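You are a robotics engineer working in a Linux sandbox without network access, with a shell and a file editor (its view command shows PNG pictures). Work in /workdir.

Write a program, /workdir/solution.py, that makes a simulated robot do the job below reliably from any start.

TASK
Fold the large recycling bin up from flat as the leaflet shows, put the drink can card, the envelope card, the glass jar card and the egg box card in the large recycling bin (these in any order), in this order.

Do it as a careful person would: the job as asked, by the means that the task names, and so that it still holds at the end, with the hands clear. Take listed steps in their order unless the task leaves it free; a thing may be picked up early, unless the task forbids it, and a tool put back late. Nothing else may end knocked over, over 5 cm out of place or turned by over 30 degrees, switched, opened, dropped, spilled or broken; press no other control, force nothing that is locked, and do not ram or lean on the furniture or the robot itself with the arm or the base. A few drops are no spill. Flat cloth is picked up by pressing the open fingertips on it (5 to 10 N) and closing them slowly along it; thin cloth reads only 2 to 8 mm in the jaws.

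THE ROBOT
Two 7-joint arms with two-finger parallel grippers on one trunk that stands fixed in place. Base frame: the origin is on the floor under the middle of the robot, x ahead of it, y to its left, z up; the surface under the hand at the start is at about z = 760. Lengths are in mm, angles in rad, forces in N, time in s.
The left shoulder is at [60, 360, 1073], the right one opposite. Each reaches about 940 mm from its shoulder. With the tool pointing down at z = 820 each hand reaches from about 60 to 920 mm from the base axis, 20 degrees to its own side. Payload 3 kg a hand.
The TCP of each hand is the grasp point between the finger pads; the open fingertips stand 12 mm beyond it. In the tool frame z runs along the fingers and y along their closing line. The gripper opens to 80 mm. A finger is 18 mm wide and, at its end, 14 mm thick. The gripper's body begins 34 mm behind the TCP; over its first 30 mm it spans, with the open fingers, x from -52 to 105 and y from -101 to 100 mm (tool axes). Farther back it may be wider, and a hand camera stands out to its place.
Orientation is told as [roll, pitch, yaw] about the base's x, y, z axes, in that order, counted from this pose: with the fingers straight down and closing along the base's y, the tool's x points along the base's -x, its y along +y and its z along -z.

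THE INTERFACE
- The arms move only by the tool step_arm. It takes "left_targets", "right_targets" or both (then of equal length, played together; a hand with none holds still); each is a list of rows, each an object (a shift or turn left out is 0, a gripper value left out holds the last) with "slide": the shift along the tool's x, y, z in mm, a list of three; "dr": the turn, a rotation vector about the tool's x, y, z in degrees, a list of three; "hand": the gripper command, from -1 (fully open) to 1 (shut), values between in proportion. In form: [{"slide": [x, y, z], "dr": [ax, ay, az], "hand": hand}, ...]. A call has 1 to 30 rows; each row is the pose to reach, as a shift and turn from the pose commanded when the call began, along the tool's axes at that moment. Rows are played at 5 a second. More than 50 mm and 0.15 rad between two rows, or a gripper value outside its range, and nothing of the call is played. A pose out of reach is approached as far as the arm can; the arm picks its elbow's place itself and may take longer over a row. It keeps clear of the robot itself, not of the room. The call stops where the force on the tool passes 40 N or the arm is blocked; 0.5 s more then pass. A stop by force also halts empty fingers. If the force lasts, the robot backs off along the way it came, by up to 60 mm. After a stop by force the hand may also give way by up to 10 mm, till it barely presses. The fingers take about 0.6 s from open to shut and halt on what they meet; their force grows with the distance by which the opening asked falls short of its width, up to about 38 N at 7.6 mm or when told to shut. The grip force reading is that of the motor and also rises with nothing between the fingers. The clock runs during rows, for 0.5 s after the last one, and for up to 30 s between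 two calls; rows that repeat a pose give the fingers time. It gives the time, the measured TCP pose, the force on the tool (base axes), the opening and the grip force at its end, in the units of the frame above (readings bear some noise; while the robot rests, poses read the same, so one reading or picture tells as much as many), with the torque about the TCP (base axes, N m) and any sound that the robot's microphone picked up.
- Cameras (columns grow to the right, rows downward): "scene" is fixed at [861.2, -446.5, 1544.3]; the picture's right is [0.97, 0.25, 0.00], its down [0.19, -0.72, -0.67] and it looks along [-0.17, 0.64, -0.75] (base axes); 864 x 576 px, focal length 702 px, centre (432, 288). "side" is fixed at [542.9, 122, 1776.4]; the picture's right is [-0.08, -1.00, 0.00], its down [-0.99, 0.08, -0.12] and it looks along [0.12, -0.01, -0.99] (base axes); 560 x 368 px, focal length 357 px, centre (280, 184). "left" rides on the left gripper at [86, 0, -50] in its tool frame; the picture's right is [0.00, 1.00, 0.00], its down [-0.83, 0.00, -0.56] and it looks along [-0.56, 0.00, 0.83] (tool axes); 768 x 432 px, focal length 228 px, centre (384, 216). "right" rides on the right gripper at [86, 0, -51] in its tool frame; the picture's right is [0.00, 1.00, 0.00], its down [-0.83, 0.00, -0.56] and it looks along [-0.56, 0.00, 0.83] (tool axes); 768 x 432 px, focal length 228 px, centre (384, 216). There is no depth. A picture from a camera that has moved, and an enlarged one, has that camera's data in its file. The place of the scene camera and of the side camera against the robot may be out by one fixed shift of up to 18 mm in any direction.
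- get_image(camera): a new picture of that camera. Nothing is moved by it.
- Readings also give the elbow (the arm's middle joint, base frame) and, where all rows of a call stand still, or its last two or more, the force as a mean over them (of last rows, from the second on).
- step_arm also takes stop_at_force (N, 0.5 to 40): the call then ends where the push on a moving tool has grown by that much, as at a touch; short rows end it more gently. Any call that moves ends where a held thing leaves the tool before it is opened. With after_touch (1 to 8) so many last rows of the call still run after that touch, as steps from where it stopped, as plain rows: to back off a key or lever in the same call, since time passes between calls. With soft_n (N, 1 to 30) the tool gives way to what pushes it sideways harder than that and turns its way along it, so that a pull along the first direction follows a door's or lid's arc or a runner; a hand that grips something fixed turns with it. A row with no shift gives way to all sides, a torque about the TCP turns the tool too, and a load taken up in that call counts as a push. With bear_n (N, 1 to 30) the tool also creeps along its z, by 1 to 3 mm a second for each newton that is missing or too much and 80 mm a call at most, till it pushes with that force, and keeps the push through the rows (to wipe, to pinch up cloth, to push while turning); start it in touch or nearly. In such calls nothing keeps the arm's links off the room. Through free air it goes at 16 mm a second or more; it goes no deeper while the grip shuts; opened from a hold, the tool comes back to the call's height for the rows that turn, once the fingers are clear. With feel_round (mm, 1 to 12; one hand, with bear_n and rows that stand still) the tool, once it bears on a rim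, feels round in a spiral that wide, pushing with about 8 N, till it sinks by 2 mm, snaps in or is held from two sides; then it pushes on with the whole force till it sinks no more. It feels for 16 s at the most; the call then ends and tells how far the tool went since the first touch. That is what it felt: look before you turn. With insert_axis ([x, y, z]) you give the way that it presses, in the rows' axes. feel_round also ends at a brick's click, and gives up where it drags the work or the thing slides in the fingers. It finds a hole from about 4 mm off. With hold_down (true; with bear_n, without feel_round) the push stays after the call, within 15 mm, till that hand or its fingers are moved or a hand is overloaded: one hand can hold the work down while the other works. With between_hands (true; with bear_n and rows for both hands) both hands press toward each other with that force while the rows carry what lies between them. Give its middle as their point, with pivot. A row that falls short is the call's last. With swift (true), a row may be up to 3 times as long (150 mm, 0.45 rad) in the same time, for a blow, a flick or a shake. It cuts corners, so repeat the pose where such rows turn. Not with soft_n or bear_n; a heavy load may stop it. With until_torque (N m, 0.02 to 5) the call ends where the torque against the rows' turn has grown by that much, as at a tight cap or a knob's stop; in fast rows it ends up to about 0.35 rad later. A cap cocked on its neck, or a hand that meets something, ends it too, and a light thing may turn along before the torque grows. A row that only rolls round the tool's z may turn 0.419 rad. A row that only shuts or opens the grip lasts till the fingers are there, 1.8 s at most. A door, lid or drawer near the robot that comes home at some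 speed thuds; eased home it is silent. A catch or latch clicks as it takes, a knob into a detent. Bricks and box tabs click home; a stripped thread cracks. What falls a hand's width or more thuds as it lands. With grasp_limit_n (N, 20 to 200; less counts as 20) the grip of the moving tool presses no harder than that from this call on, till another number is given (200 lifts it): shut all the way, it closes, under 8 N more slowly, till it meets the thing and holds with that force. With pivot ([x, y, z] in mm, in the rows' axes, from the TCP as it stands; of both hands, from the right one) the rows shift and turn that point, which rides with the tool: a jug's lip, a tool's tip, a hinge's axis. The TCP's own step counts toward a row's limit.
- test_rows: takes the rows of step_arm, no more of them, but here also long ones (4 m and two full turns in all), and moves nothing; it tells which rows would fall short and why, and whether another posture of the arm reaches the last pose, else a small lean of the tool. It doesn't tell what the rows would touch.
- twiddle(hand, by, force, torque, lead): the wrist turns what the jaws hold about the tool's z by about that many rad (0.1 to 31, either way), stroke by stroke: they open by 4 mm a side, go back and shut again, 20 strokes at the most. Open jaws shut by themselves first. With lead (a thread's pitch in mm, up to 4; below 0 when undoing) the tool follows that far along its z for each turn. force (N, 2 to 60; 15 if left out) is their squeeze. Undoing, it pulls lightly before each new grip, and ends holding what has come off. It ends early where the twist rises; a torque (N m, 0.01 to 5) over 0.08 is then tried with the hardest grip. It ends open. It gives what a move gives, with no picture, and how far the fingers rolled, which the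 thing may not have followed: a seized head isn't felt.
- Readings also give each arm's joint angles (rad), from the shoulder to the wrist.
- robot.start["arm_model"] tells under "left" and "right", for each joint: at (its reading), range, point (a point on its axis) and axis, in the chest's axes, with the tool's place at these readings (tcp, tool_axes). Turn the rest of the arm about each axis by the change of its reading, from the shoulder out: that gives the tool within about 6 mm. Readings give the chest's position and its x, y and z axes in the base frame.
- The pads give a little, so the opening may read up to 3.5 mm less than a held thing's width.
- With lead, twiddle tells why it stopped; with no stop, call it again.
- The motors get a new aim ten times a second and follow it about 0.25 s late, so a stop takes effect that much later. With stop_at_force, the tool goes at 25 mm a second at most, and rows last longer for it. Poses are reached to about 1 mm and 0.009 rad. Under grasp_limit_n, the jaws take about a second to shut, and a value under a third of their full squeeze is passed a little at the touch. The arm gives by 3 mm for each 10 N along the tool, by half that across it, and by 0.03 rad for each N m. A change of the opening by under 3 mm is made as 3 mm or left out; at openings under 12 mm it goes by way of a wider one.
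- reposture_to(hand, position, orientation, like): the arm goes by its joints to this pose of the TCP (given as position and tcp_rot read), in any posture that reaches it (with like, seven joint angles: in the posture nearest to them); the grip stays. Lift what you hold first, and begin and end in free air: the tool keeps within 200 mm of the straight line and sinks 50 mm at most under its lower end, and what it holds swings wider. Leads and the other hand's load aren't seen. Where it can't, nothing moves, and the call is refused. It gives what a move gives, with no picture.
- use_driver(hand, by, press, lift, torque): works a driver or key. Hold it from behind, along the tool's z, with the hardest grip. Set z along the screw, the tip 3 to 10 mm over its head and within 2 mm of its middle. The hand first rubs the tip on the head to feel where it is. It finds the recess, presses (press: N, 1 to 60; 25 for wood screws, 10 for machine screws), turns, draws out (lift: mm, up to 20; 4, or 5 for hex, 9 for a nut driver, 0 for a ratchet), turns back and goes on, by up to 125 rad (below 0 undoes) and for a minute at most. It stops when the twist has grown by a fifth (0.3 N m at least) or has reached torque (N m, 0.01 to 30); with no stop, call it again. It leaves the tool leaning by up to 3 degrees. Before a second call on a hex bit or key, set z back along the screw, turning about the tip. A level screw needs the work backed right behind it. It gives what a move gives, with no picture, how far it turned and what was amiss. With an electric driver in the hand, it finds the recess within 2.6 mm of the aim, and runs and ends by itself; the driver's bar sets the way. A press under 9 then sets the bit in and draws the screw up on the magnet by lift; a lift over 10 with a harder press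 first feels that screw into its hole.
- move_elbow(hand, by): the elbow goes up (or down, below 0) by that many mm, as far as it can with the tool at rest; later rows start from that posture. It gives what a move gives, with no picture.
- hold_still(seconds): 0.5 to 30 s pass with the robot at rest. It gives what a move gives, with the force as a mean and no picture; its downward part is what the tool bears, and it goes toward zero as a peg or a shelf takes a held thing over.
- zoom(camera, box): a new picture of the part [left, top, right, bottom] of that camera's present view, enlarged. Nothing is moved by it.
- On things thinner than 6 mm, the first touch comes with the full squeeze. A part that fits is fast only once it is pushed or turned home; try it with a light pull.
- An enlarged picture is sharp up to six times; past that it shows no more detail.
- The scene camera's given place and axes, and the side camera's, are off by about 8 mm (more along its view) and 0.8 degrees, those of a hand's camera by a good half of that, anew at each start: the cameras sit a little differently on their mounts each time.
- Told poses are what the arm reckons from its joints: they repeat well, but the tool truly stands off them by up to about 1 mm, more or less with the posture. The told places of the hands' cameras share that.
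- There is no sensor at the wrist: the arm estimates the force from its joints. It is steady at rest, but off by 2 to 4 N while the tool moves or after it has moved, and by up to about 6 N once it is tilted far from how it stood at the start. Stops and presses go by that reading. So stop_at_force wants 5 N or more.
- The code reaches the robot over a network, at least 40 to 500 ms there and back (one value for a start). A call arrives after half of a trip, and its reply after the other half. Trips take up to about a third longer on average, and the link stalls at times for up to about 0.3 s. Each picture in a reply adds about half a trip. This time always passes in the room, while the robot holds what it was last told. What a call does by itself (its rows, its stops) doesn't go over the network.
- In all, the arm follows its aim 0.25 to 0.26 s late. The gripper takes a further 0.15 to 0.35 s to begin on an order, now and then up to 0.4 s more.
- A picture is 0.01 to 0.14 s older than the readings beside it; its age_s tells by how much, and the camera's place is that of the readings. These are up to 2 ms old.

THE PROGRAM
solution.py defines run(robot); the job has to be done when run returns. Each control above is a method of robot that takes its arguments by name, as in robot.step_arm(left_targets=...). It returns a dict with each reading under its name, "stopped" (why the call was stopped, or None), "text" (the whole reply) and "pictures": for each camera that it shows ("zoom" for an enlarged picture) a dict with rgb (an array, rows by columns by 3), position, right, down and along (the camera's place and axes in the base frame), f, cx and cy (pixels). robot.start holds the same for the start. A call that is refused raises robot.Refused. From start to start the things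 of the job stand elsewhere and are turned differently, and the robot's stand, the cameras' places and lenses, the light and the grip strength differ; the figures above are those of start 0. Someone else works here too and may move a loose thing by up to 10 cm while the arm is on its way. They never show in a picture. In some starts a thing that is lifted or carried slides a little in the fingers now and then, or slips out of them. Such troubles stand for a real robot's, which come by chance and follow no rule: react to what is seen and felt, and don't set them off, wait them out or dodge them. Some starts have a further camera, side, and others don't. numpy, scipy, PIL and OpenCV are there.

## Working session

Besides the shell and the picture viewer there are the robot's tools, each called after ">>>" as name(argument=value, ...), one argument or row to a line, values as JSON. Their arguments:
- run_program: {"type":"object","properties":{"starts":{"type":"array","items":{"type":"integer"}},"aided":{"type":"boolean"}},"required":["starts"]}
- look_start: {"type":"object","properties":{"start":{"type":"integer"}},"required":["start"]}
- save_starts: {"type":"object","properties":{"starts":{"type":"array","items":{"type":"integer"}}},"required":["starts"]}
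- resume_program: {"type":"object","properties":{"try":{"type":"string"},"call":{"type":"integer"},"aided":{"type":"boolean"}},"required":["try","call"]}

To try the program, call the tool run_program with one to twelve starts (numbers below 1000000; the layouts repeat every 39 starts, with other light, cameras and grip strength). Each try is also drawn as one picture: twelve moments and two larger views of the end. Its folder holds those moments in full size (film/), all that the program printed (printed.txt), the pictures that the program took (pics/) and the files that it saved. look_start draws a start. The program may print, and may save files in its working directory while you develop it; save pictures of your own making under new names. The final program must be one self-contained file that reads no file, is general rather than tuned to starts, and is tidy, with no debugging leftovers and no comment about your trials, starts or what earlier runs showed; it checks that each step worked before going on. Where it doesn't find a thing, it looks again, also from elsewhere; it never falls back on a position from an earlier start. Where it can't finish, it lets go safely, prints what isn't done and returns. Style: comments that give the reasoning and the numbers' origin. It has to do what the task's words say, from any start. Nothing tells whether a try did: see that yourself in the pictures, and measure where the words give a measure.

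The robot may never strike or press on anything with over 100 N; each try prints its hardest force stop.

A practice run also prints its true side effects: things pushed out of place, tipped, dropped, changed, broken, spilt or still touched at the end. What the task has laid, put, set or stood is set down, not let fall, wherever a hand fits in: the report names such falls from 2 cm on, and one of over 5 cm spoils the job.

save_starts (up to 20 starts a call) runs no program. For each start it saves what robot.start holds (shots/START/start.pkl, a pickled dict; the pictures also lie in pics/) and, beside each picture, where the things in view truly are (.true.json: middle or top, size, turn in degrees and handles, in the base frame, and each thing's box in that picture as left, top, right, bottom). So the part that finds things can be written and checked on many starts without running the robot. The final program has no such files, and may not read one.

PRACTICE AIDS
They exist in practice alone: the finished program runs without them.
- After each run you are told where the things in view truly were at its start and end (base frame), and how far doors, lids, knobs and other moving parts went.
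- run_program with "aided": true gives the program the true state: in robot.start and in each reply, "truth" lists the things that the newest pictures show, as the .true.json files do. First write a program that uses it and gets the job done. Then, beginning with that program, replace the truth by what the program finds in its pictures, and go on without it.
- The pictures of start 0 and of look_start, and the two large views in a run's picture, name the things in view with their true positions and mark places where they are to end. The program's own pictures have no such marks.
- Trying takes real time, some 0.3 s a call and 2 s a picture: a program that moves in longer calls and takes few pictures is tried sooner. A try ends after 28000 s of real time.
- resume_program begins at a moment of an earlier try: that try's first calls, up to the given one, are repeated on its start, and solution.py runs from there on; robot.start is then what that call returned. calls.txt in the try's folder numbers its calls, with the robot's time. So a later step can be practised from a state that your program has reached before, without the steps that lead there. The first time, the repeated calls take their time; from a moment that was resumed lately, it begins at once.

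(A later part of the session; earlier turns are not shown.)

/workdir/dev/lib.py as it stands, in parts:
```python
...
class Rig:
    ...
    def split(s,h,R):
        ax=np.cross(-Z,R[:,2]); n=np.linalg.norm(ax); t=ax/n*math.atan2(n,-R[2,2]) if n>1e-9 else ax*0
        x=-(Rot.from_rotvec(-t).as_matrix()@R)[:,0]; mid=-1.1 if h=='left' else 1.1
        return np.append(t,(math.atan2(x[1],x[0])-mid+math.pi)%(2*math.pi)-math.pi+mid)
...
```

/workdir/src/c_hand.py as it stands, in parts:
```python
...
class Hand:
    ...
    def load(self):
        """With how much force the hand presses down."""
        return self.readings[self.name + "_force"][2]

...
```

```bash
cd /workdir; cat solution.py | sed -n 960,1423p
```

```text
        return frame.at(u, side * v, 15 + TIP + up), axes, opening

    hand.go(at(-30, 55), at(-30))       # 6 clear of the splayed ear
    hand.play([at(angle) for angle in (*steps(-30, 40, 8), *steps(40, 150, 10))])
    pinch = frame.at(EAR_HINGE - 24, side * 50, 15 + TIP)
    doubled = hand.pinch(pinch, axes) > 3       # ear and wall read 4 to 6, the wall alone 1.5
    hand.play([(pinch, axes, opening)] * 3 + [at(angle) for angle in (140, 120, 100, 85, 75)]
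              + [at(75, 30), at(75, 60)])
    return doubled


@backs_off
def tip_up(hand, box):
    """Tip the bin 45 degrees over the end flap's crease, so that the flap then stands off the table.

    The bin is drawn back meanwhile: the flap trails, and the arm stays within its reach.
    """
    frame, grip, axes = box.frame, hand.position, hand.axes
    crease = frame.at(END_HINGE, 0, SHEET / 2)

    def at(angle):
        turn = turned(frame.v, angle)
        shift = UP * 2 * ramp(angle, 0, 10) - frame.u * draw * max(0, angle - 5)
        return crease + turn @ (grip - crease) + shift, turn @ axes, 0

    for draw in np.arange(4.0, 6.1, 0.5):       # mm for each degree
        if hand.excess(*at(45)) < 0:
            break
    hand.play([at(angle) for angle in (*steps(0, 45, 5), *steps(45, 0, 5), 0)], holding=True)
    hand.play([hand.shifted(0, 30)] * 4)        # let it settle, in case it slid in the fingers


def astride(frame, inner, outer, up):
    """The fingers on either side of the end wall: their inner faces along u, and their tips' height."""
    return frame.at((inner + outer) / 2, 0, up + TIP), pointing_down(frame.v), outer - inner


def roll_flap(hand, frame):
    """Raise the straight end flap with the inner finger, and roll it over the ears."""
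    length = END_EDGE - END_HINGE

    def finger(out, up, v=0.0):
        point = frame.at(END_HINGE + out, v, SHEET / 2 + up)
        return by_edge(point, pointing_down(frame.v), -frame.u, OPEN)

    def raising(angle):     # 16 to 30 under the flap's tip, beside its tab at first
        return finger(length * cos(angle) + sin(angle),
                      max(5, length * sin(angle) - 30 + 14 * ramp(angle, 15, 75)),
                      25 - 25 * ramp(angle, 45, 90))

    def rolling(angle):     # 45 out along the inner wall, round the top crease, 58 over the floor
        return finger(45 * cos(angle) + sin(angle) - 2.4 * ramp(angle, 90, 135),
                      58 + 45 * sin(angle) - cos(angle))

    hand.go(finger(length + 9, 90, 25), finger(length + 9, 5, 25))
    hand.play([raising(angle) for angle in steps(5, 50, 5)])
    hand.play([raising(angle) for angle in steps(50, 90, 6)]
              + [rolling(angle) for angle in steps(90, 180, 8)])
    # The inner finger keeps the flap level while the outer one closes in behind the outer wall.
    hand.play([astride(frame, 42, 122, 54)]
              + [astride(frame, 42, outer, 49) for outer in (122, 108, 94, 84, 79)])


def gather_flap(hand, frame):
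    """Push a flap that has sprung open, still curled, up again; leaning, the inner finger clears it."""
    def finger(u, up, opening):
        return by_edge(frame.at(u, 0, up), pointing_down(frame.v, frame.u, 30), frame.u, opening)

    hand.go(finger(138, 90, OPEN), finger(138, 25, OPEN))
    hand.go(finger(91, 38, OPEN), mm=8)
    hand.play([finger(91, 40, opening) for opening in (70, 60, 50, 42)])
    hand.go(astride(frame, 42, 79, 49), mm=8)


def press_tab(hand, frame):
    """Bring the tab over its slot with the fingers, then bear on the wall's top with the palm.

    In this order, since a loaded tab sticks on the floor. The wall is 6.8 thick; squeezed, its
    layers can't slide, so the fingers stop just short of that. The palm, 46 above the fingertips,
    meets the wall when they are 13 over the table. Opening and shutting shake a stuck tab loose.
    """
    def closing(opening, up):
        return astride(frame, END_WALL - opening / 2, END_WALL + opening / 2, up)

    for gap in (7.2, 6.6, 7.8):
        hand.play([closing(12, 17)] * 2 + [closing(gap, 17)] * 6)
        hand.play([closing(gap, up) for up in (15, 14, 13)])
        for opening in (gap, 14, 0, 14):
            hand.play([hand.shifted(0, opening)] * 7, bear_n=18)
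            if hand.clicked:
                return


@backs_off
def fold_end(hand, box):
    """Fold the end flap in, from whatever shape it is in, and press it home."""
    frame = box.frame
    if box.state["outer+"] > 80:        # in place, but not locked
        hand.go(astride(frame, 58, 88, 80))
        hand.go(astride(frame, 58, 88, 20), mm=5, stop_at_force=8)
    else:
        curled = box.state["top+"] + box.state["inner+"] > 65
        (gather_flap if curled else roll_flap)(hand, frame)
        # The inner finger pushes the inner wall down, then back against the ears.
        way_down = (43, 44), (43, 39), (43, 34), (46, 28), (50, 22)
        hand.play([astride(frame, inner, 79, up) for inner, up in way_down])
        hand.play([astride(frame, inner, 78, 20) for inner in (54, 58, 62, 66)])
    press_tab(hand, frame)


def end_is_shut(job):
    """Look down on the end at +u. Unlocked, its flap has sprung out over the table and is measured."""
    hand, box = job.left, job.bin
    hand.approach((box.frame.at(END_WALL, 0, 120), pointing_down(box.frame.v), OPEN))
    view = hand.view()
    beyond = view.colours(box.frame.grid(np.arange(92, 108), np.arange(-30, 31), 0))
    shut = is_green(beyond).mean() < 0.3
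    hinges = ("outer+", "top+", "inner+")       # their angles when locked, and when sprung back
    box.state.update(zip(hinges, (90.0, 94.0, 85.0) if shut else (48.0, 35.0, 55.0)))
    if not shut:
        measure(job, {hinge: range(0, 61, 10) for hinge in hinges})
    return shut


def move_by_end(job, end, goal):
    """Pinch a finished end wall and slide the bin to a place, its other end tipped off the table."""
    hand, box = job.left, job.bin
    for _ in attempts(4, "I can't move the bin by its end wall"):
        frame = box.frame
        position, axes = frame.at(END_WALL * end, 0, 30), pointing_down(frame.v * end)
        if pinch_wall(hand, position, axes, 30, 3):     # three layers read 6
            heel, tip = frame.at(77 * end, 0), turned(frame.v, 3 * end)
            slide_bin(hand, box, goal, (position, axes), (heel + tip @ (position - heel) + UP, tip @ axes))
        hand.let_go()
        measure(job)
        if np.linalg.norm(box.place - goal) < 12:
            return


def hold_blank(job):
    """Have the right hand hold the blank down, unless it still does; tell whether it is in place."""
    if job.right.load < 12:
        stand_back(job)
        hold_flap_down(job.right, job.bin.frame)
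        measure(job)
    return np.linalg.norm(job.bin.frame.local(job.right.position)[:2] - (-153, 0)) < 10


def raise_walls(job):
    """Stand both long walls up, and loosen the far ear while its wall still has no other support."""
    left, right, box = job.left, job.right, job.bin
    for _ in attempts(3, "I can't hold the blank down"):
        lay_out(job)
        calibrate(box, left)
        if hold_blank(job):
            break
        right.let_go()       # the blank was moved while the hand was on its way
        park(right)
    for side in (1, -1):
        wall = "wall" + sign_name(side)
        box.state.update({"ear" + sign_name(end, side): SPLAY for end in (1, -1)})
        for _ in attempts(4, "a long wall won't stay up"):
            raise_wall(left, box.frame, side)
            measure(job, {wall: range(0, 131, 10)})
            hold_blank(job)
            if box.state[wall] > 80:
                break
    crease_ear(left, box.frame, -1)
    box.state["ear+-"] = 65.0       # where it springs back to
    right.let_go()
    measure(job)


def fold_ears(job):
    """Turn in both ears of the end at +u."""
    for side in (-1, 1):
        ear = "ear+" + sign_name(side)
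        for _ in attempts(3, "an ear won't fold in"):
            doubled = fold_ear(job.left, job.bin.frame, side)
            if doubled:
                job.bin.state[ear] = 90.0
            measure(job)
            if doubled:
                break


def close_end(job):
    """Fold the ears and the flap of the end at +u, and see that it stays shut."""
    left, right, box = job.left, job.right, job.bin
    grip_near_wall(job)
    if box.state["outer+"] < 11:
        fold_ears(job)
    for _ in attempts(7, "an end of the bin won't lock"):
        if box.state["outer+"] < 11:        # the finger needs 20 mm under the flap's tip
            stand_back(job)
            tip_up(right, box)
            box.state["outer+"] = 16.0      # where it springs back to
            measure(job, {"outer+": range(0, 41, 5)})
            grip_near_wall(job)
            continue
        left.clicked = False
        fold_end(left, box)
        left.let_go()
        if not left.clicked:
            left.wait(8)        # friction may hold an unlocked flap for some seconds
        if not end_is_shut(job):
            grip_near_wall(job)
        elif left.clicked:
            right.let_go()
            right.approach(right.shifted(-150 * box.frame.u))
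            return


def start_afresh(job):
    """Let the bin settle free of both hands, and see which of its ears still stand out."""
    for hand in (job.left, job.right):
        hand.let_go()
    measure(job, {"ear++": (90, SPLAY), "ear+-": (90, SPLAY)})


def fold_bin(job):
    """The walls, one end, a half turn of the bin, and the other end."""
    raise_walls(job)
    for second in (False, True):
        if second:
            job.bin.swap_ends()
            move_by_end(job, -1, work_place(job)[0])
        try:
            close_end(job)
        except Trouble:
            start_afresh(job)
            close_end(job)
    job.bin.state.update({"wall+": 92.0, "wall-": 92.0})    # as they look: their cut edges aren't green


# ------------------------------------------------------------------------------------- cards
# The cards are 30 x 30 x 3 and stand 11 to 41 over the table in the holder's slots. A card's border
# tells its kind of waste: the four that are named are the recyclable ones, bordered lime green.

SLOTS = [(u, 28.0) for u in (69.0, 23.0, -23.0, -69.0)] + [(u, -28.0) for u in (46.0, 0.0, -46.0)]
SPOTS = [(10.0, -18.0), (-10.0, -18.0), (10.0, 18.0), (-10.0, 18.0)]    # where the fingers fit in the bin
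CARRY = 102.0       # the TCP's height at which a card's lower edge clears the bin's rim by 12


def facing_cards(frame):
    """The camera 130 in front of the holder, turned toward it as far as the wrist allows."""
    yaw = np.clip(77 + wrap(math.degrees(math.atan2(-frame.v[1], -frame.v[0])) - 77), -60, 215)
    side = turned(UP, yaw) @ -AHEAD
    return frame.at(0, 130, 130) - 86 * side, pointing_down(side), OPEN


def redness(job):
    """For each slot, how little red there is in its card's border, against the wood of the holder.

    Lime reads 0.6 to 0.75, yellow 0.9, and the other borders and the cards' backs read 1 or more.
    """
    view = locate(job.holder, job.right, facing_cards)
    frame = job.holder.frame
    view = job.right.close_up(view, frame.grid((-95, 95), (-40, 40), (15, 45)).reshape(-1, 3))
    wood = np.median(view.colours(frame.grid(np.arange(-80, 80), np.arange(38, 45), 18)), (0, 1))
    readings = {}
    for u, v in SLOTS:
        face = frame.grid(u + np.arange(-19, 19, 0.5), v + 1.5, np.arange(18, 44, 0.5))
        red, green, blue = np.moveaxis((view.colours(face) + 1) / wood, -1, 0)
        readings[u, v] = np.percentile(np.where(blue < green, red / green, 2), 7)   # a border fills 20 %
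    return readings


def wanted_slots(job):
    """Look at the holder from either side in turn till just four lime borders show."""
    for attempt in attempts(6, "I can't make out the four cards"):
        if attempt % 2 == 0:
            calibrate(job.holder, job.right)
        readings = redness(job)
        fourth, fifth = sorted(readings.values())[3:5]
        if fourth < min(0.85, fifth - 0.06):
            return [slot for slot in SLOTS if readings[slot] <= fourth]
        job.holder.state["yaw"] += 180


def across(frame):
    """Tool axes for closing along a frame's v, with the camera on the side that the wrist likes."""
    return pointing_down(frame.u if frame.u @ LEFT < 0 else -frame.u)


def over_holder(frame):
    return frame.at(0, 0, 130) + 10 * across(frame)[:, 0], across(frame), OPEN


def lift_card(hand):
    """Lift to the carrying height, slowly while in the slot; tell whether a card has come along."""
    hand.approach(hand.shifted(UP * 12), mm=6)
    hand.approach(hand.shifted(UP * (TABLE + CARRY - hand.position[2])))
    return hand.holds


def take_from_slot(job, slot):
    """Pinch a standing card's upper 12 mm by its faces and lift it out; tell whether it came."""
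    hand, holder = job.right, job.holder
    locate(holder, hand, over_holder)
    position, axes = holder.frame.at(*slot, 29 + TIP), across(holder.frame)
    if (hand.approach((position + UP * 40, axes, 26), (position + UP * 20, axes, 26))
            and hand.approach((position, axes, 26), mm=4, stop_at_force=8)):
        hand.approach(*[(position, axes, 0)] * 4, grasp_limit_n=200)
        if not hand.holds:
            hand.approach(*[(position, axes, 26)] * 3)
    return lift_card(hand)


def dropped_card(job):
    """Look along the way from the holder to the bin for a card that has fallen on the table."""
    hand, box, holder = job.right, job.bin, job.holder
    for share in (0.5, 0.2, 0.8):
        x, y, _ = holder.place + share * (box.place - holder.place)
        hand.approach((np.array([x, y, TABLE + 170]), pointing_down(-AHEAD), OPEN))
        view = hand.view()
        xs, ys = np.arange(job.edge + 4, job.board - 55), y + np.arange(-150, 150)
        for card in loose_cards(view, xs, ys, 250):
            # What is in the holder or the bin shows as well; the line of sight tells it apart.
            sight = card.origin + np.linspace(0, 0.35, 8)[:, None] * (view.position - card.origin)
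            if min(holder.distance(sight), box.distance(sight)) > 8 and card.origin[1] < box.state["y"]:
                return card
    return None


def take_dropped(job):
    """Pick a card that has slipped out of the fingers up again; tell whether it came."""
    hand, box, card = job.right, job.bin, dropped_card(job)
    if card is None:
        return False
    if box.state["y"] < card.origin[1] + 195:       # the gripper's body comes lower than the bin's rim
        park(hand)
        move_by_end(job, 1, np.array([box.state["x"], card.origin[1] + 205, 90]))
        park(job.left)

    def room(axes):
        return job.holder.distance(card.origin + np.outer((-36, 36), axes[:, 1]))

    sides = [side if side @ LEFT < 0 else -side for side in (card.u, card.v)]
    take_by_edges(hand, card, max(map(pointing_down, sides), key=room))
    return lift_card(hand)


def shortfall(hand, place):
    """By how much a hand fails to reach the farthest spot in a bin at this place."""
    frame = Frame(*place)
    return max(hand.excess(frame.at(u, v, 32), pointing_down(-frame.v)) for u, v in CORNERS * (26, 18))


def bring_bin(job):
    """Slide the bin toward the holder with the left hand, till the right one reaches into it."""
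    box = job.bin
    goal = np.array([job.edge + 64, box.place[1], 90])      # the near wall 12 inside the table's edge
    while (shortfall(job.right, goal) > -8
           and clearance(box, job.holder, Frame(*goal).origin - box.frame.origin) > 22):
        goal[1] -= 4
    park(job.right)
    move_by_end(job, 1, goal)
    park(job.left)


def look_into_bin(job):
    """Measure the bin with the right hand's camera inside its walls; fetch it if it is too far."""
    def over_bin(frame):
        return frame.at(0, 46, 155), pointing_down(-frame.v), None

    for _ in range(2):
        if shortfall(job.right, job.bin.place) > 8:
            bring_bin(job)
        view = locate(job.bin, job.right, over_bin)
        if shortfall(job.right, job.bin.place) <= 8:
            break
    return view


def lay_in_bin(job, spot):
    """Stand the held card on the bin's floor and tip it over outward."""
    hand = job.right
    look_into_bin(job)
    frame, (u, v), opening = job.bin.frame, spot, max(26, hand.width + 7)
    if opening > 26:        # held flat, the card needs no tipping, but the fingers need more room
        u, v = 2.5 * u, 0.6 * v
    axes, outward = pointing_down(-frame.v), frame.u * np.sign(u) * (opening == 26)
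    hand.approach((frame.at(u, v, CARRY), axes, None))
    if hand.holds and hand.approach((frame.at(u, v, 36 + TIP), axes, None)):
        hand.touch_down(19)     # deeper, the gripper's body would meet the rim
        hand.approach(*[hand.shifted(UP + outward * way, opening) for way in (0, 0, 0, 8, 12, 16, 16)])
    hand.approach(hand.shifted(UP * 70))


def floor_covered(job):
    """The area that cards hide of the bin's dark floor: 900 for each, or 180 if it stands on edge."""
    view = look_into_bin(job)
    floor = view.colours(job.bin.frame.grid(np.arange(-66, 67), np.arange(-46, 47), 4))
    return np.sum(floor[..., 0] > np.median(floor[..., 1]))


def put_card(job, slot, spot):
    """Move a card from its slot to the bin; tell whether the bin's floor then shows one more."""
    hand, before = job.right, job.covered
    for _ in range(4):
        if hand.holds or take_from_slot(job, slot) or take_dropped(job):
            lay_in_bin(job, spot)
        if not hand.holds:
            job.covered = floor_covered(job)
            if job.covered > before + 120:
                return True
    if hand.holds:
        raise Trouble("I can't reach down into the bin")
    return False


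def fill_bin(job):
    """Put the four cards in the bin, with the right hand alone."""
    if shortfall(job.right, job.bin.place) > -8:
        bring_bin(job)
    else:
        park(job.right)
        park(job.left)
    for slot, spot in zip(wanted_slots(job), SPOTS):
        job.cards_left -= put_card(job, slot, spot)


# -------------------------------------------------------------------------------- the whole job

class Job:
    """The hands, the things and what is known of the table."""

    def __init__(self, robot):
        readings = dict(robot.start)
        self.left, self.right = Hand(robot, "left", readings), Hand(robot, "right", readings)
        self.bin, self.holder = Bin(), Holder()
        self.edge = self.board = None       # the x of the table's and of the game board's near edge
        self.covered = 0                    # how much of the bin's floor the cards hide
        self.folded, self.cards_left = False, len(SPOTS)


def survey(job):
    """Find the holder, the blank, and the strip of bare table on which it can be folded."""
    find(job.holder, job.right)
    find(job.bin, job.left)
    views = calibrate(job.bin, job.left)
    job.edge, job.board = bare_strip(views[1:], job.bin.state["y"])


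def run(robot):
    job = Job(robot)
    try:
        survey(job)
        fold_bin(job)
        job.folded = True
        fill_bin(job)
    except (Trouble, robot.Refused) as trouble:
        print(f"I had to stop: {trouble}.")
        if job.folded and job.right.holds:
            job.right.touch_down(job.right.position[2] - TABLE - TIP)
        for hand in (job.left, job.right):
            hand.let_go()
    for hand in (job.right, job.left):
        park(hand)
    if not job.folded:
        print("Not done: the bin isn't folded up, and no card is in it.")
    elif job.cards_left:
        print(f"Not done: {job.cards_left} of the four cards didn't get into the bin.")
```

```bash
cd /workdir; cat > dev/sheet.py <<'EOF'
import sys, glob, json, numpy as np, cv2
from PIL import Image
def last(d, cam):
    return sorted(glob.glob(d+'/pics/*_%s.png'%cam))[-1]
tiles=[]
for d in sorted(glob.glob('runs/%s_*'%sys.argv[1])):
    p=last(d,'right'); im=np.array(Image.open(p).convert('RGB')); c=json.load(open(p[:-4]+'.json'))
    if not tiles: print(c)
    pos=np.array(c['position'],float); A=np.array([c['right'],c['down'],c['along']],float)
    # camera is 86 toward -v of TCP which is at v=46 -> bin centre = camera + 40 * (+v) ; +v = -camera_side
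    along=A[2].copy(); h=along*(1,1,0); h/=np.linalg.norm(h)
    r=A[0]*(1,1,0); r/=np.linalg.norm(r)
    ctr=pos*(1,1,0)+40*h+(0,0,764)
    s=0.5
    a=np.arange(-106,106,s); b=np.arange(-84,84,s)
    P=ctr+a[None,:,None]*r - b[:,None,None]*h
    L=(P-pos)@A.T
    px=(np.array([c['cx'],c['cy']])-0.5+c['f']*L[...,:2]/L[...,2:]).astype(np.float32)
    t=cv2.remap(im,px[...,0],px[...,1],cv2.INTER_CUBIC)
    t=np.clip(255*(t/255.)**0.7,0,255).astype(np.uint8)
    cv2.putText(t,d.split('start')[1],(4,18),0,0.6,(255,255,0),2)
    tiles.append(t)
while len(tiles)%3: tiles.append(np.zeros_like(tiles[0]))
Image.fromarray(np.vstack([np.hstack(tiles[i:i+3]) for i in range(0,len(tiles),3)])).save('dev/sheet_%s.png'%sys.argv[1])
EOF
python3 dev/sheet.py 082; ls runs/082_start500019/pics | grep zoom
```

```text
{'position': [535.4, 259.0, 965.8], 'right': [-0.0004, -1.0, 0.0015], 'down': [-0.8245, 0.0012, 0.5659], 'along': [-0.5659, -0.001, -0.8245], 'f': 228.3, 'cx': 384.0, 'cy': 216.0, 'age_s': 0.028}
247_zoom.json
247_zoom.png
251_zoom.json
251_zoom.png
```

View /workdir/dev/sheet_082.png

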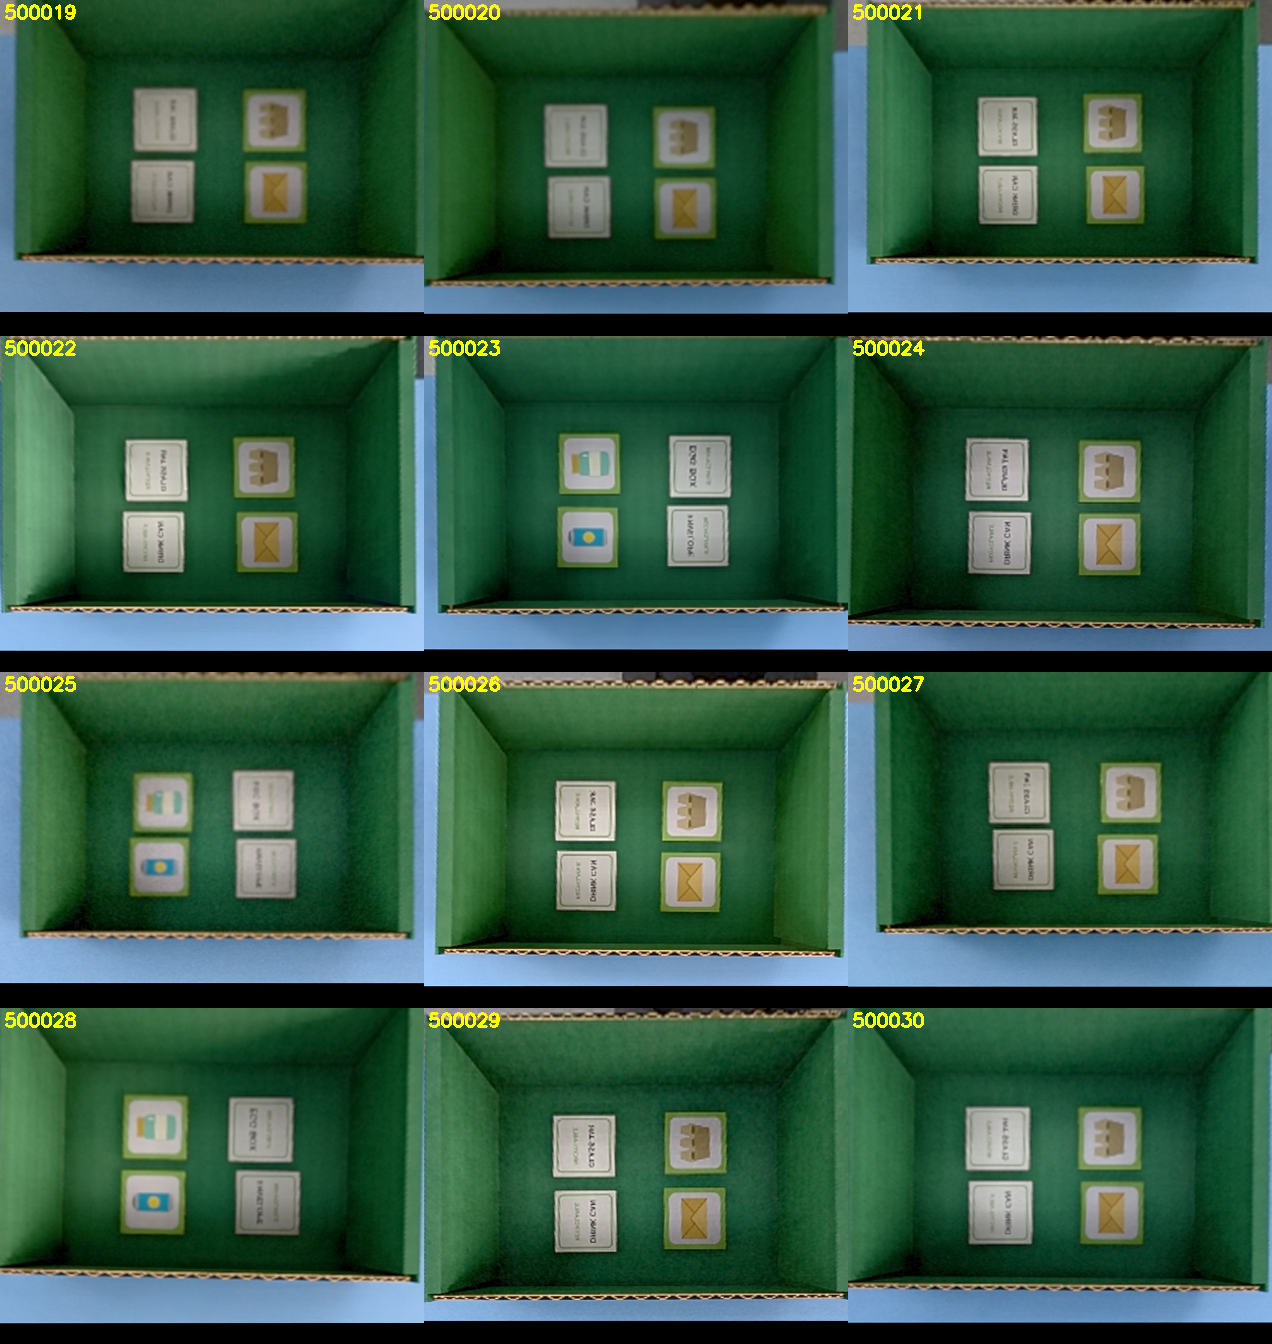

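>>> run_program(
  starts=[500031,500032,500033,500034,500035,500036,500037,500038,500039,500040,500041,500042],
)

```text
start 500031: the program ran to its end; ended at 421 s after 236 calls; force stops 0; side effects: none; picture: runs/083_start500031/film.png
truly, at the start (base frame, mm): large recycling bin middle [719.0, 66.0, 761.0], turned 86.0 degrees; drink can card middle [648.0, -216.0, 786.0], turned -61.0 degrees; large recycling bin top [715.0, 66.0, 762.0], turned 86.0 degrees; envelope card middle [694.0, -296.0, 786.0], turned -61.0 degrees; glass jar card middle [709.0, -209.0, 786.0], turned -61.0 degrees; egg box card middle [754.0, -289.0, 786.0], turned -61.0 degrees; sweet wrapper card middle [716.0, -336.0, 786.0], turned -61.0 degrees; tea bag card middle [671.0, -256.0, 786.0], turned -61.0 degrees; card holder middle [707.0, -262.0, 769.0], turned -61.0 degrees; glue tube card middle [731.0, -249.0, 786.0], turned -61.0 degrees; large recycling bin back wall middle [640.0, 71.0, 761.0], turned to -0.0 degrees (shut 90.0, open 0.0); large recycling bin right back ear middle [648.0, 166.0, 761.0], turned to -0.0 degrees (shut 90.0, open 0.0); large recycling bin right outer wall middle [726.0, 170.0, 761.0], turned to 0.0 degrees (shut 90.0, open 0.0); large recycling bin right wall top middle [728.0, 201.0, 761.0], turned to -0.0 degrees (shut 90.0, open 0.0); large recycling bin left back ear middle [636.0, -25.0, 761.0], turned to 0.0 degrees (shut 90.0, open 0.0); large recycling bin front wall middle [799.0, 61.0, 761.0], turned to -0.0 degrees (shut 90.0, open 0.0)
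truly, at the end (base frame, mm): large recycling bin middle [644.0, 120.0, 761.0], turned -90.0 degrees; drink can card middle [661.0, 150.0, 763.0], turned 1.0 degrees; large recycling bin top [648.0, 120.0, 762.0], turned -90.0 degrees; envelope card middle [661.0, 96.0, 763.0], turned 0.0 degrees; glass jar card middle [626.0, 149.0, 763.0], turned 0.0 degrees; egg box card middle [626.0, 95.0, 763.0], turned 0.0 degrees
truly, parts that move: large recycling bin back wall turns from 90 (shut) to 0 (open) degrees: -0 at the start, -0 to 153.6 on the way, 90.4 at the end; large recycling bin right back ear turns from 90 (shut) to 0 (open) degrees: -0 at the start, -27.5 to 172.1 on the way, 89.4 at the end; large recycling bin right outer wall turns from 90 (shut) to 0 (open) degrees: 0 at the start, 0 to 90.4 on the way, 89.5 at the end; large recycling bin right wall top turns from 90 (shut) to 0 (open) degrees: -0 at the start, -0 to 103.4 on the way, 91.4 at the end; large recycling bin left back ear turns from 90 (shut) to 0 (open) degrees: 0 at the start, -27.5 to 172.1 on the way, 89.4 at the end; large recycling bin front wall turns from 90 (shut) to 0 (open) degrees: -0 at the start, -0 to 153.5 on the way, 90 at the end; large recycling bin right inner wall turns from 90 (shut) to 0 (open) degrees: -0 at the start, -0 to 99.8 on the way, 87.9 at the end; large recycling bin right front ear turns from 90 (shut) to 0 (open) degrees: -0 at the start, -27.5 to 172.1 on the way, 89.4 at the end

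start 500032: the program ran to its end; ended at 510 s after 258 calls; force stops 0; side effects: none; picture: runs/083_start500032/film.png
truly, at the start (base frame, mm): large recycling bin middle [636.0, 174.0, 761.0], turned 148.0 degrees; drink can card middle [628.0, -218.0, 786.0], turned 117.0 degrees; large recycling bin top [634.0, 170.0, 762.0], turned 148.0 degrees; envelope card middle [587.0, -136.0, 786.0], turned 117.0 degrees; glass jar card middle [568.0, -223.0, 786.0], turned 117.0 degrees; egg box card middle [526.0, -141.0, 786.0], turned 117.0 degrees; glue tube card middle [547.0, -182.0, 786.0], turned 117.0 degrees; tea bag card middle [607.0, -177.0, 786.0], turned 117.0 degrees; card holder middle [572.0, -169.0, 769.0], turned 117.0 degrees; large recycling bin right back ear middle [513.0, 159.0, 761.0], turned to 0.4 degrees (shut 90.0, open 0.0); sweet wrapper card middle [566.0, -95.0, 786.0], turned 117.0 degrees; large recycling bin right outer wall middle [547.0, 229.0, 761.0], turned to 0.6 degrees (shut 90.0, open 0.0); large recycling bin right wall top middle [521.0, 246.0, 761.0], turned to -0.1 degrees (shut 90.0, open 0.0); large recycling bin right inner wall middle [496.0, 262.0, 761.0], turned to -0.1 degrees (shut 90.0, open 0.0); large recycling bin back wall middle [593.0, 106.0, 761.0], turned to -0.0 degrees (shut 90.0, open 0.0); large recycling bin right front ear middle [596.0, 291.0, 761.0], turned to 0.2 degrees (shut 90.0, open 0.0)
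truly, at the end (base frame, mm): large recycling bin middle [512.0, 239.0, 761.0], turned -90.0 degrees; drink can card middle [530.0, 268.0, 763.0], turned -180.0 degrees; large recycling bin top [516.0, 239.0, 762.0], turned -90.0 degrees; envelope card middle [532.0, 211.0, 763.0], turned -180.0 degrees; glass jar card middle [494.0, 268.0, 763.0], turned -179.0 degrees; egg box card middle [494.0, 212.0, 763.0], turned -180.0 degrees; large recycling bin left wall top middle [511.0, 313.0, 818.0], turned to 91.3 degrees (shut 90.0, open 0.0); large recycling bin left front ear middle [483.0, 313.0, 788.0], turned to 89.4 degrees (shut 90.0, open 0.0); large recycling bin left outer wall middle [511.0, 315.0, 790.0], turned to 89.5 degrees (shut 90.0, open 0.0); large recycling bin left inner wall middle [511.0, 310.0, 790.0], turned to 88.0 degrees (shut 90.0, open 0.0); large recycling bin left back ear middle [540.0, 313.0, 788.0], turned to 89.4 degrees (shut 90.0, open 0.0); large recycling bin front wall middle [461.0, 239.0, 790.0], turned to 90.2 degrees (shut 90.0, open 0.0); large recycling bin back wall middle [563.0, 239.0, 790.0], turned to 89.4 degrees (shut 90.0, open 0.0); large recycling bin right wall top middle [512.0, 165.0, 818.0], turned to 94.4 degrees (shut 90.0, open 0.0); large recycling bin right front ear middle [483.0, 165.0, 788.0], turned to 89.4 degrees (shut 90.0, open 0.0)
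truly, parts that move: large recycling bin right back ear turns from 90 (shut) to 0 (open) degrees: 0.4 at the start, -30.9 to 172.1 on the way, 89.4 at the end; large recycling bin right outer wall turns from 90 (shut) to 0 (open) degrees: 0.6 at the start, 0 to 90.4 on the way, 89.5 at the end; large recycling bin right wall top turns from 90 (shut) to 0 (open) degrees: -0.1 at the start, -0.1 to 103.6 on the way, 94.4 at the end; large recycling bin right inner wall turns from 90 (shut) to 0 (open) degrees: -0.1 at the start, -0.1 to 104 on the way, 84.9 at the end; large recycling bin back wall turns from 90 (shut) to 0 (open) degrees: -0 at the start, -0 to 154.5 on the way, 89.4 at the end; large recycling bin right front ear turns from 90 (shut) to 0 (open) degrees: 0.2 at the start, -33 to 172.1 on the way, 89.4 at the end; large recycling bin front wall turns from 90 (shut) to 0 (open) degrees: -0 at the start, -0 to 155 on the way, 90.2 at the end; large recycling bin left back ear turns from 90 (shut) to 0 (open) degrees: -0 at the start, -30.9 to 172 on the way, 89.4 at the end

start 500033: the program ran to its end; ended at 457 s after 238 calls; force stops 0; side effects: none; picture: runs/083_start500033/film.png
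truly, at the start (base frame, mm): large recycling bin middle [710.0, 204.0, 761.0], turned 114.0 degrees; drink can card middle [598.0, -216.0, 786.0], turned -71.0 degrees; large recycling bin top [707.0, 202.0, 762.0], turned 114.0 degrees; envelope card middle [629.0, -303.0, 786.0], turned -71.0 degrees; glass jar card middle [659.0, -219.0, 786.0], turned -71.0 degrees; egg box card middle [689.0, -306.0, 786.0], turned -71.0 degrees; large recycling bin right back ear middle [600.0, 260.0, 761.0], turned to -0.0 degrees (shut 90.0, open 0.0); large recycling bin back wall middle [638.0, 172.0, 761.0], turned to -0.0 degrees (shut 90.0, open 0.0); large recycling bin right outer wall middle [668.0, 299.0, 761.0], turned to 0.0 degrees (shut 90.0, open 0.0); large recycling bin right wall top middle [655.0, 327.0, 761.0], turned to -0.0 degrees (shut 90.0, open 0.0); large recycling bin right inner wall middle [643.0, 355.0, 761.0], turned to -0.0 degrees (shut 90.0, open 0.0); large recycling bin left back ear middle [678.0, 85.0, 761.0], turned to 0.0 degrees (shut 90.0, open 0.0); tea bag card middle [613.0, -260.0, 786.0], turned -71.0 degrees; large recycling bin right front ear middle [743.0, 323.0, 761.0], turned to -0.0 degrees (shut 90.0, open 0.0); sweet wrapper card middle [644.0, -347.0, 786.0], turned -71.0 degrees; large recycling bin left outer wall middle [753.0, 108.0, 761.0], turned to 0.0 degrees (shut 90.0, open 0.0)
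truly, at the end (base frame, mm): large recycling bin middle [594.0, 173.0, 761.0], turned -90.0 degrees; drink can card middle [610.0, 199.0, 763.0], turned 1.0 degrees; large recycling bin top [598.0, 173.0, 762.0], turned -90.0 degrees; envelope card middle [609.0, 148.0, 763.0], turned 1.0 degrees; glass jar card middle [575.0, 200.0, 763.0], turned 0.0 degrees; egg box card middle [574.0, 148.0, 763.0], turned 1.0 degrees; sweet wrapper card middle [645.0, -346.0, 786.0], turned -71.0 degrees; large recycling bin left wall top middle [593.0, 246.0, 818.0], turned to 92.2 degrees (shut 90.0, open 0.0); large recycling bin left front ear middle [565.0, 246.0, 788.0], turned to 89.4 degrees (shut 90.0, open 0.0); large recycling bin left outer wall middle [593.0, 249.0, 790.0], turned to 89.5 degrees (shut 90.0, open 0.0); large recycling bin left inner wall middle [593.0, 244.0, 790.0], turned to 87.1 degrees (shut 90.0, open 0.0); tea bag card middle [614.0, -260.0, 786.0], turned -70.0 degrees; large recycling bin left back ear middle [622.0, 246.0, 788.0], turned to 89.4 degrees (shut 90.0, open 0.0)
truly, parts that move: large recycling bin right back ear turns from 90 (shut) to 0 (open) degrees: -0 at the start, -28 to 172.1 on the way, 89.4 at the end; large recycling bin back wall turns from 90 (shut) to 0 (open) degrees: -0 at the start, -0 to 153.8 on the way, 90.1 at the end; large recycling bin right outer wall turns from 90 (shut) to 0 (open) degrees: 0 at the start, 0 to 90.4 on the way, 89.5 at the end; large recycling bin right wall top turns from 90 (shut) to 0 (open) degrees: -0 at the start, -0 to 102.9 on the way, 91.3 at the end; large recycling bin right inner wall turns from 90 (shut) to 0 (open) degrees: -0 at the start, -0 to 105.6 on the way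, 88 at the end; large recycling bin left back ear turns from 90 (shut) to 0 (open) degrees: 0 at the start, -28 to 172.1 on the way, 89.4 at the end; large recycling bin right front ear turns from 90 (shut) to 0 (open) degrees: -0 at the start, -27.5 to 172.1 on the way, 89.4 at the end; large recycling bin left outer wall turns from 90 (shut) to 0 (open) degrees: 0 at the start, -0.1 to 90.4 on the way, 89.5 at the end

start 500034: the program ran to its end; ended at 518 s after 250 calls; force stops 0; side effects: none; picture: runs/083_start500034/film.png
truly, at the start (base frame, mm): large recycling bin middle [738.0, 172.0, 762.0], turned 120.0 degrees; drink can card middle [637.0, -140.0, 786.0], turned -80.0 degrees; large recycling bin top [735.0, 170.0, 763.0], turned 120.0 degrees; envelope card middle [654.0, -230.0, 786.0], turned -80.0 degrees; glass jar card middle [697.0, -152.0, 786.0], turned -80.0 degrees; egg box card middle [713.0, -243.0, 786.0], turned -80.0 degrees; sweet wrapper card middle [662.0, -275.0, 786.0], turned -80.0 degrees; large recycling bin right back ear middle [622.0, 215.0, 761.0], turned to 0.1 degrees (shut 90.0, open 0.0); large recycling bin right outer wall middle [685.0, 262.0, 762.0], turned to -0.0 degrees (shut 90.0, open 0.0); large recycling bin right wall top middle [669.0, 288.0, 762.0], turned to 0.0 degrees (shut 90.0, open 0.0); large recycling bin right inner wall middle [654.0, 314.0, 762.0], turned to 0.0 degrees (shut 90.0, open 0.0); tea bag card middle [646.0, -185.0, 786.0], turned -80.0 degrees; glue tube card middle [705.0, -198.0, 786.0], turned -80.0 degrees; large recycling bin back wall middle [669.0, 131.0, 762.0], turned to 0.1 degrees (shut 90.0, open 0.0); card holder middle [677.0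, -203.0, 769.0], turned -80.0 degrees; large recycling bin right front ear middle [757.0, 294.0, 763.0], turned to -0.0 degrees (shut 90.0, open 0.0)
truly, at the end (base frame, mm): 
truly, parts that move: large recycling bin right back ear turns from 90 (shut) to 0 (open) degrees: 0.1 at the start, -27.5 to 172.1 on the way, 89.4 at the end; large recycling bin right outer wall turns from 90 (shut) to 0 (open) degrees: -0 at the start, -0 to 90.4 on the way, 89.5 at the end; large recycling bin right wall top turns from 90 (shut) to 0 (open) degrees: 0 at the start, 0 to 103.7 on the way, 91.4 at the end; large recycling bin right inner wall turns from 90 (shut) to 0 (open) degrees: 0 at the start, 0 to 103.6 on the way, 87.9 at the end; large recycling bin back wall turns from 90 (shut) to 0 (open) degrees: 0.1 at the start, 0.1 to 153.5 on the way, 90.4 at the end; large recycling bin right front ear turns from 90 (shut) to 0 (open) degrees: -0 at the start, -27.5 to 172.1 on the way, 89.4 at the end; large recycling bin front wall turns from 90 (shut) to 0 (open) degrees: 0 at the start, 0 to 153.4 on the way, 90.3 at the end; large recycling bin left back ear turns from 90 (shut) to 0 (open) degrees: -0 at the start, -27.5 to 172.1 on the way, 89.4 at the end

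start 500035: the program ran to its end; ended at 510 s after 276 calls; force stops 0; side effects: none; picture: runs/083_start500035/film.png
truly, at the start (base frame, mm): large recycling bin middle [722.0, 261.0, 761.0], turned -29.0 degrees; drink can card middle [680.0, 16.0, 786.0], turned -100.0 degrees; large recycling bin top [724.0, 264.0, 762.0], turned -29.0 degrees; envelope card middle [664.0, -74.0, 786.0], turned -100.0 degrees; glass jar card middle [731.0, -16.0, 786.0], turned -100.0 degrees; egg box card middle [716.0, -106.0, 786.0], turned -100.0 degrees; sweet wrapper card middle [656.0, -120.0, 786.0], turned -100.0 degrees; glue tube card middle [723.0, -61.0, 786.0], turned -100.0 degrees; tea bag card middle [672.0, -29.0, 786.0], turned -100.0 degrees; large recycling bin left front ear middle [600.0, 239.0, 761.0], turned to -0.0 degrees (shut 90.0, open 0.0); card holder middle [696.0, -56.0, 769.0], turned -100.0 degrees; large recycling bin left inner wall middle [577.0, 341.0, 761.0], turned to 0.0 degrees (shut 90.0, open 0.0); large recycling bin left wall top middle [604.0, 327.0, 761.0], turned to -0.0 degrees (shut 90.0, open 0.0); large recycling bin left outer wall middle [630.0, 312.0, 761.0], turned to -0.0 degrees (shut 90.0, open 0.0); large recycling bin front wall middle [683.0, 191.0, 761.0], turned to -0.0 degrees (shut 90.0, open 0.0); large recycling bin left back ear middle [676.0, 375.0, 761.0], turned to -0.0 degrees (shut 90.0, open 0.0)
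truly, at the end (base frame, mm): large recycling bin middle [641.0, 142.0, 761.0], turned 90.0 degrees; drink can card middle [658.0, 170.0, 763.0], turned -1.0 degrees; large recycling bin top [637.0, 142.0, 762.0], turned 90.0 degrees; envelope card middle [657.0, 115.0, 763.0], turned 0.0 degrees; glass jar card middle [623.0, 169.0, 763.0], turned -1.0 degrees; egg box card middle [621.0, 114.0, 763.0], turned 0.0 degrees
truly, parts that move: large recycling bin left front ear turns from 90 (shut) to 0 (open) degrees: -0 at the start, -27.5 to 172.1 on the way, 89.4 at the end; large recycling bin left inner wall turns from 90 (shut) to 0 (open) degrees: 0 at the start, -0.1 to 95.9 on the way, 88.3 at the end; large recycling bin left wall top turns from 90 (shut) to 0 (open) degrees: -0 at the start, -0.1 to 103.3 on the way, 91 at the end; large recycling bin left outer wall turns from 90 (shut) to 0 (open) degrees: -0 at the start, -0 to 90.4 on the way, 89.5 at the end; large recycling bin front wall turns from 90 (shut) to 0 (open) degrees: -0 at the start, -0 to 153.4 on the way, 90.3 at the end; large recycling bin left back ear turns from 90 (shut) to 0 (open) degrees: -0 at the start, -27.5 to 172.1 on the way, 89.4 at the end; large recycling bin back wall turns from 90 (shut) to 0 (open) degrees: -0 at the start, -0 to 153.3 on the way, 90.3 at the end; large recycling bin right front ear turns from 90 (shut) to 0 (open) degrees: 0 at the start, -27.5 to 172.1 on the way, 89.4 at the end

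start 500036: the program ran to its end; ended at 444 s after 243 calls; force stops 0; side effects: none; picture: runs/083_start500036/film.png
truly, at the start (base frame, mm): large recycling bin middle [634.0, 206.0, 761.0], turned 89.0 degrees; drink can card middle [639.0, -148.0, 786.0], turned -113.0 degrees; large recycling bin top [630.0, 206.0, 762.0], turned 89.0 degrees; envelope card middle [603.0, -233.0, 786.0], turned -113.0 degrees; glass jar card middle [681.0, -191.0, 786.0], turned -113.0 degrees; egg box card middle [645.0, -276.0, 786.0], turned -113.0 degrees; sweet wrapper card middle [585.0, -275.0, 786.0], turned -113.0 degrees; tea bag card middle [621.0, -190.0, 786.0], turned -113.0 degrees; card holder middle [637.0, -223.0, 769.0], turned -113.0 degrees; glue tube card middle [663.0, -234.0, 786.0], turned -113.0 degrees; large recycling bin back wall middle [554.0, 208.0, 761.0], turned to -0.0 degrees (shut 90.0, open 0.0); large recycling bin left back ear middle [554.0, 113.0, 761.0], turned to 0.0 degrees (shut 90.0, open 0.0); large recycling bin left outer wall middle [631.0, 102.0, 761.0], turned to 0.0 degrees (shut 90.0, open 0.0); large recycling bin right back ear middle [559.0, 304.0, 761.0], turned to -0.0 degrees (shut 90.0, open 0.0); large recycling bin left wall top middle [631.0, 71.0, 761.0], turned to -0.0 degrees (shut 90.0, open 0.0); large recycling bin left inner wall middle [630.0, 41.0, 761.0], turned to -0.0 degrees (shut 90.0, open 0.0)
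truly, at the end (base frame, mm): large recycling bin middle [495.0, 215.0, 761.0], turned -90.0 degrees; drink can card middle [512.0, 239.0, 763.0], turned 0.0 degrees; large recycling bin top [499.0, 215.0, 762.0], turned -90.0 degrees; envelope card middle [513.0, 187.0, 763.0], turned 0.0 degrees; glass jar card middle [476.0, 243.0, 763.0], turned 0.0 degrees; egg box card middle [476.0, 187.0, 763.0], turned 0.0 degrees; large recycling bin left wall top middle [494.0, 289.0, 818.0], turned to 91.0 degrees (shut 90.0, open 0.0); large recycling bin left front ear middle [466.0, 288.0, 788.0], turned to 89.4 degrees (shut 90.0, open 0.0); large recycling bin left outer wall middle [494.0, 291.0, 790.0], turned to 89.5 degrees (shut 90.0, open 0.0); large recycling bin left inner wall middle [494.0, 286.0, 790.0], turned to 88.2 degrees (shut 90.0, open 0.0); large recycling bin left back ear middle [523.0, 289.0, 788.0], turned to 89.4 degrees (shut 90.0, open 0.0); large recycling bin front wall middle [444.0, 215.0, 790.0], turned to 90.1 degrees (shut 90.0, open 0.0); sweet wrapper card middle [585.0, -275.0, 786.0], turned -113.0 degrees; large recycling bin back wall middle [546.0, 215.0, 790.0], turned to 90.2 degrees (shut 90.0, open 0.0)
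truly, parts that move: large recycling bin back wall turns from 90 (shut) to 0 (open) degrees: -0 at the start, -0 to 153.7 on the way, 90.2 at the end; large recycling bin left back ear turns from 90 (shut) to 0 (open) degrees: 0 at the start, -27.5 to 172.1 on the way, 89.4 at the end; large recycling bin left outer wall turns from 90 (shut) to 0 (open) degrees: 0 at the start, -0.1 to 90.5 on the way, 89.5 at the end; large recycling bin right back ear turns from 90 (shut) to 0 (open) degrees: -0 at the start, -27.5 to 172.1 on the way, 89.4 at the end; large recycling bin left wall top turns from 90 (shut) to 0 (open) degrees: -0 at the start, -0.9 to 103.4 on the way, 91 at the end; large recycling bin left inner wall turns from 90 (shut) to 0 (open) degrees: -0 at the start, -0 to 101.7 on the way, 88.2 at the end; large recycling bin right outer wall turns from 90 (shut) to 0 (open) degrees: 0 at the start, 0 to 90.4 on the way, 89.5 at the end; large recycling bin right wall top turns from 90 (shut) to 0 (open) degrees: -0 at the start, -0 to 103.3 on the way, 90.9 at the end

start 500037: the program ran to its end; ended at 418 s after 231 calls; force stops 0; side effects: none; picture: runs/083_start500037/film.png
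truly, at the start (base frame, mm): large recycling bin middle [730.0, 256.0, 761.0], turned -86.0 degrees; drink can card middle [698.0, -217.0, 786.0], turned -36.0 degrees; large recycling bin top [734.0, 256.0, 762.0], turned -86.0 degrees; envelope card middle [772.0, -270.0, 786.0], turned -36.0 degrees; glass jar card middle [749.0, -185.0, 786.0], turned -36.0 degrees; egg box card middle [824.0, -238.0, 786.0], turned -36.0 degrees; large recycling bin front wall middle [651.0, 251.0, 761.0], turned to -0.0 degrees (shut 90.0, open 0.0); large recycling bin right front ear middle [659.0, 156.0, 761.0], turned to -0.0 degrees (shut 90.0, open 0.0); large recycling bin left front ear middle [646.0, 346.0, 761.0], turned to -0.0 degrees (shut 90.0, open 0.0); large recycling bin right outer wall middle [737.0, 152.0, 761.0], turned to 0.0 degrees (shut 90.0, open 0.0); tea bag card middle [735.0, -243.0, 786.0], turned -36.0 degrees; large recycling bin right wall top middle [739.0, 121.0, 761.0], turned to -0.0 degrees (shut 90.0, open 0.0); large recycling bin left outer wall middle [723.0, 360.0, 761.0], turned to 0.0 degrees (shut 90.0, open 0.0); large recycling bin right inner wall middle [741.0, 91.0, 761.0], turned to -0.0 degrees (shut 90.0, open 0.0); large recycling bin back wall middle [810.0, 261.0, 761.0], turned to -0.0 degrees (shut 90.0, open 0.0); large recycling bin left wall top middle [721.0, 391.0, 761.0], turned to -0.0 degrees (shut 90.0, open 0.0)
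truly, at the end (base frame, mm): large recycling bin middle [644.0, 117.0, 761.0], turned 90.0 degrees; drink can card middle [660.0, 144.0, 763.0], turned 0.0 degrees; large recycling bin top [640.0, 117.0, 762.0], turned 90.0 degrees; envelope card middle [661.0, 90.0, 763.0], turned 0.0 degrees; glass jar card middle [624.0, 142.0, 763.0], turned 0.0 degrees; egg box card middle [625.0, 88.0, 763.0], turned 0.0 degrees
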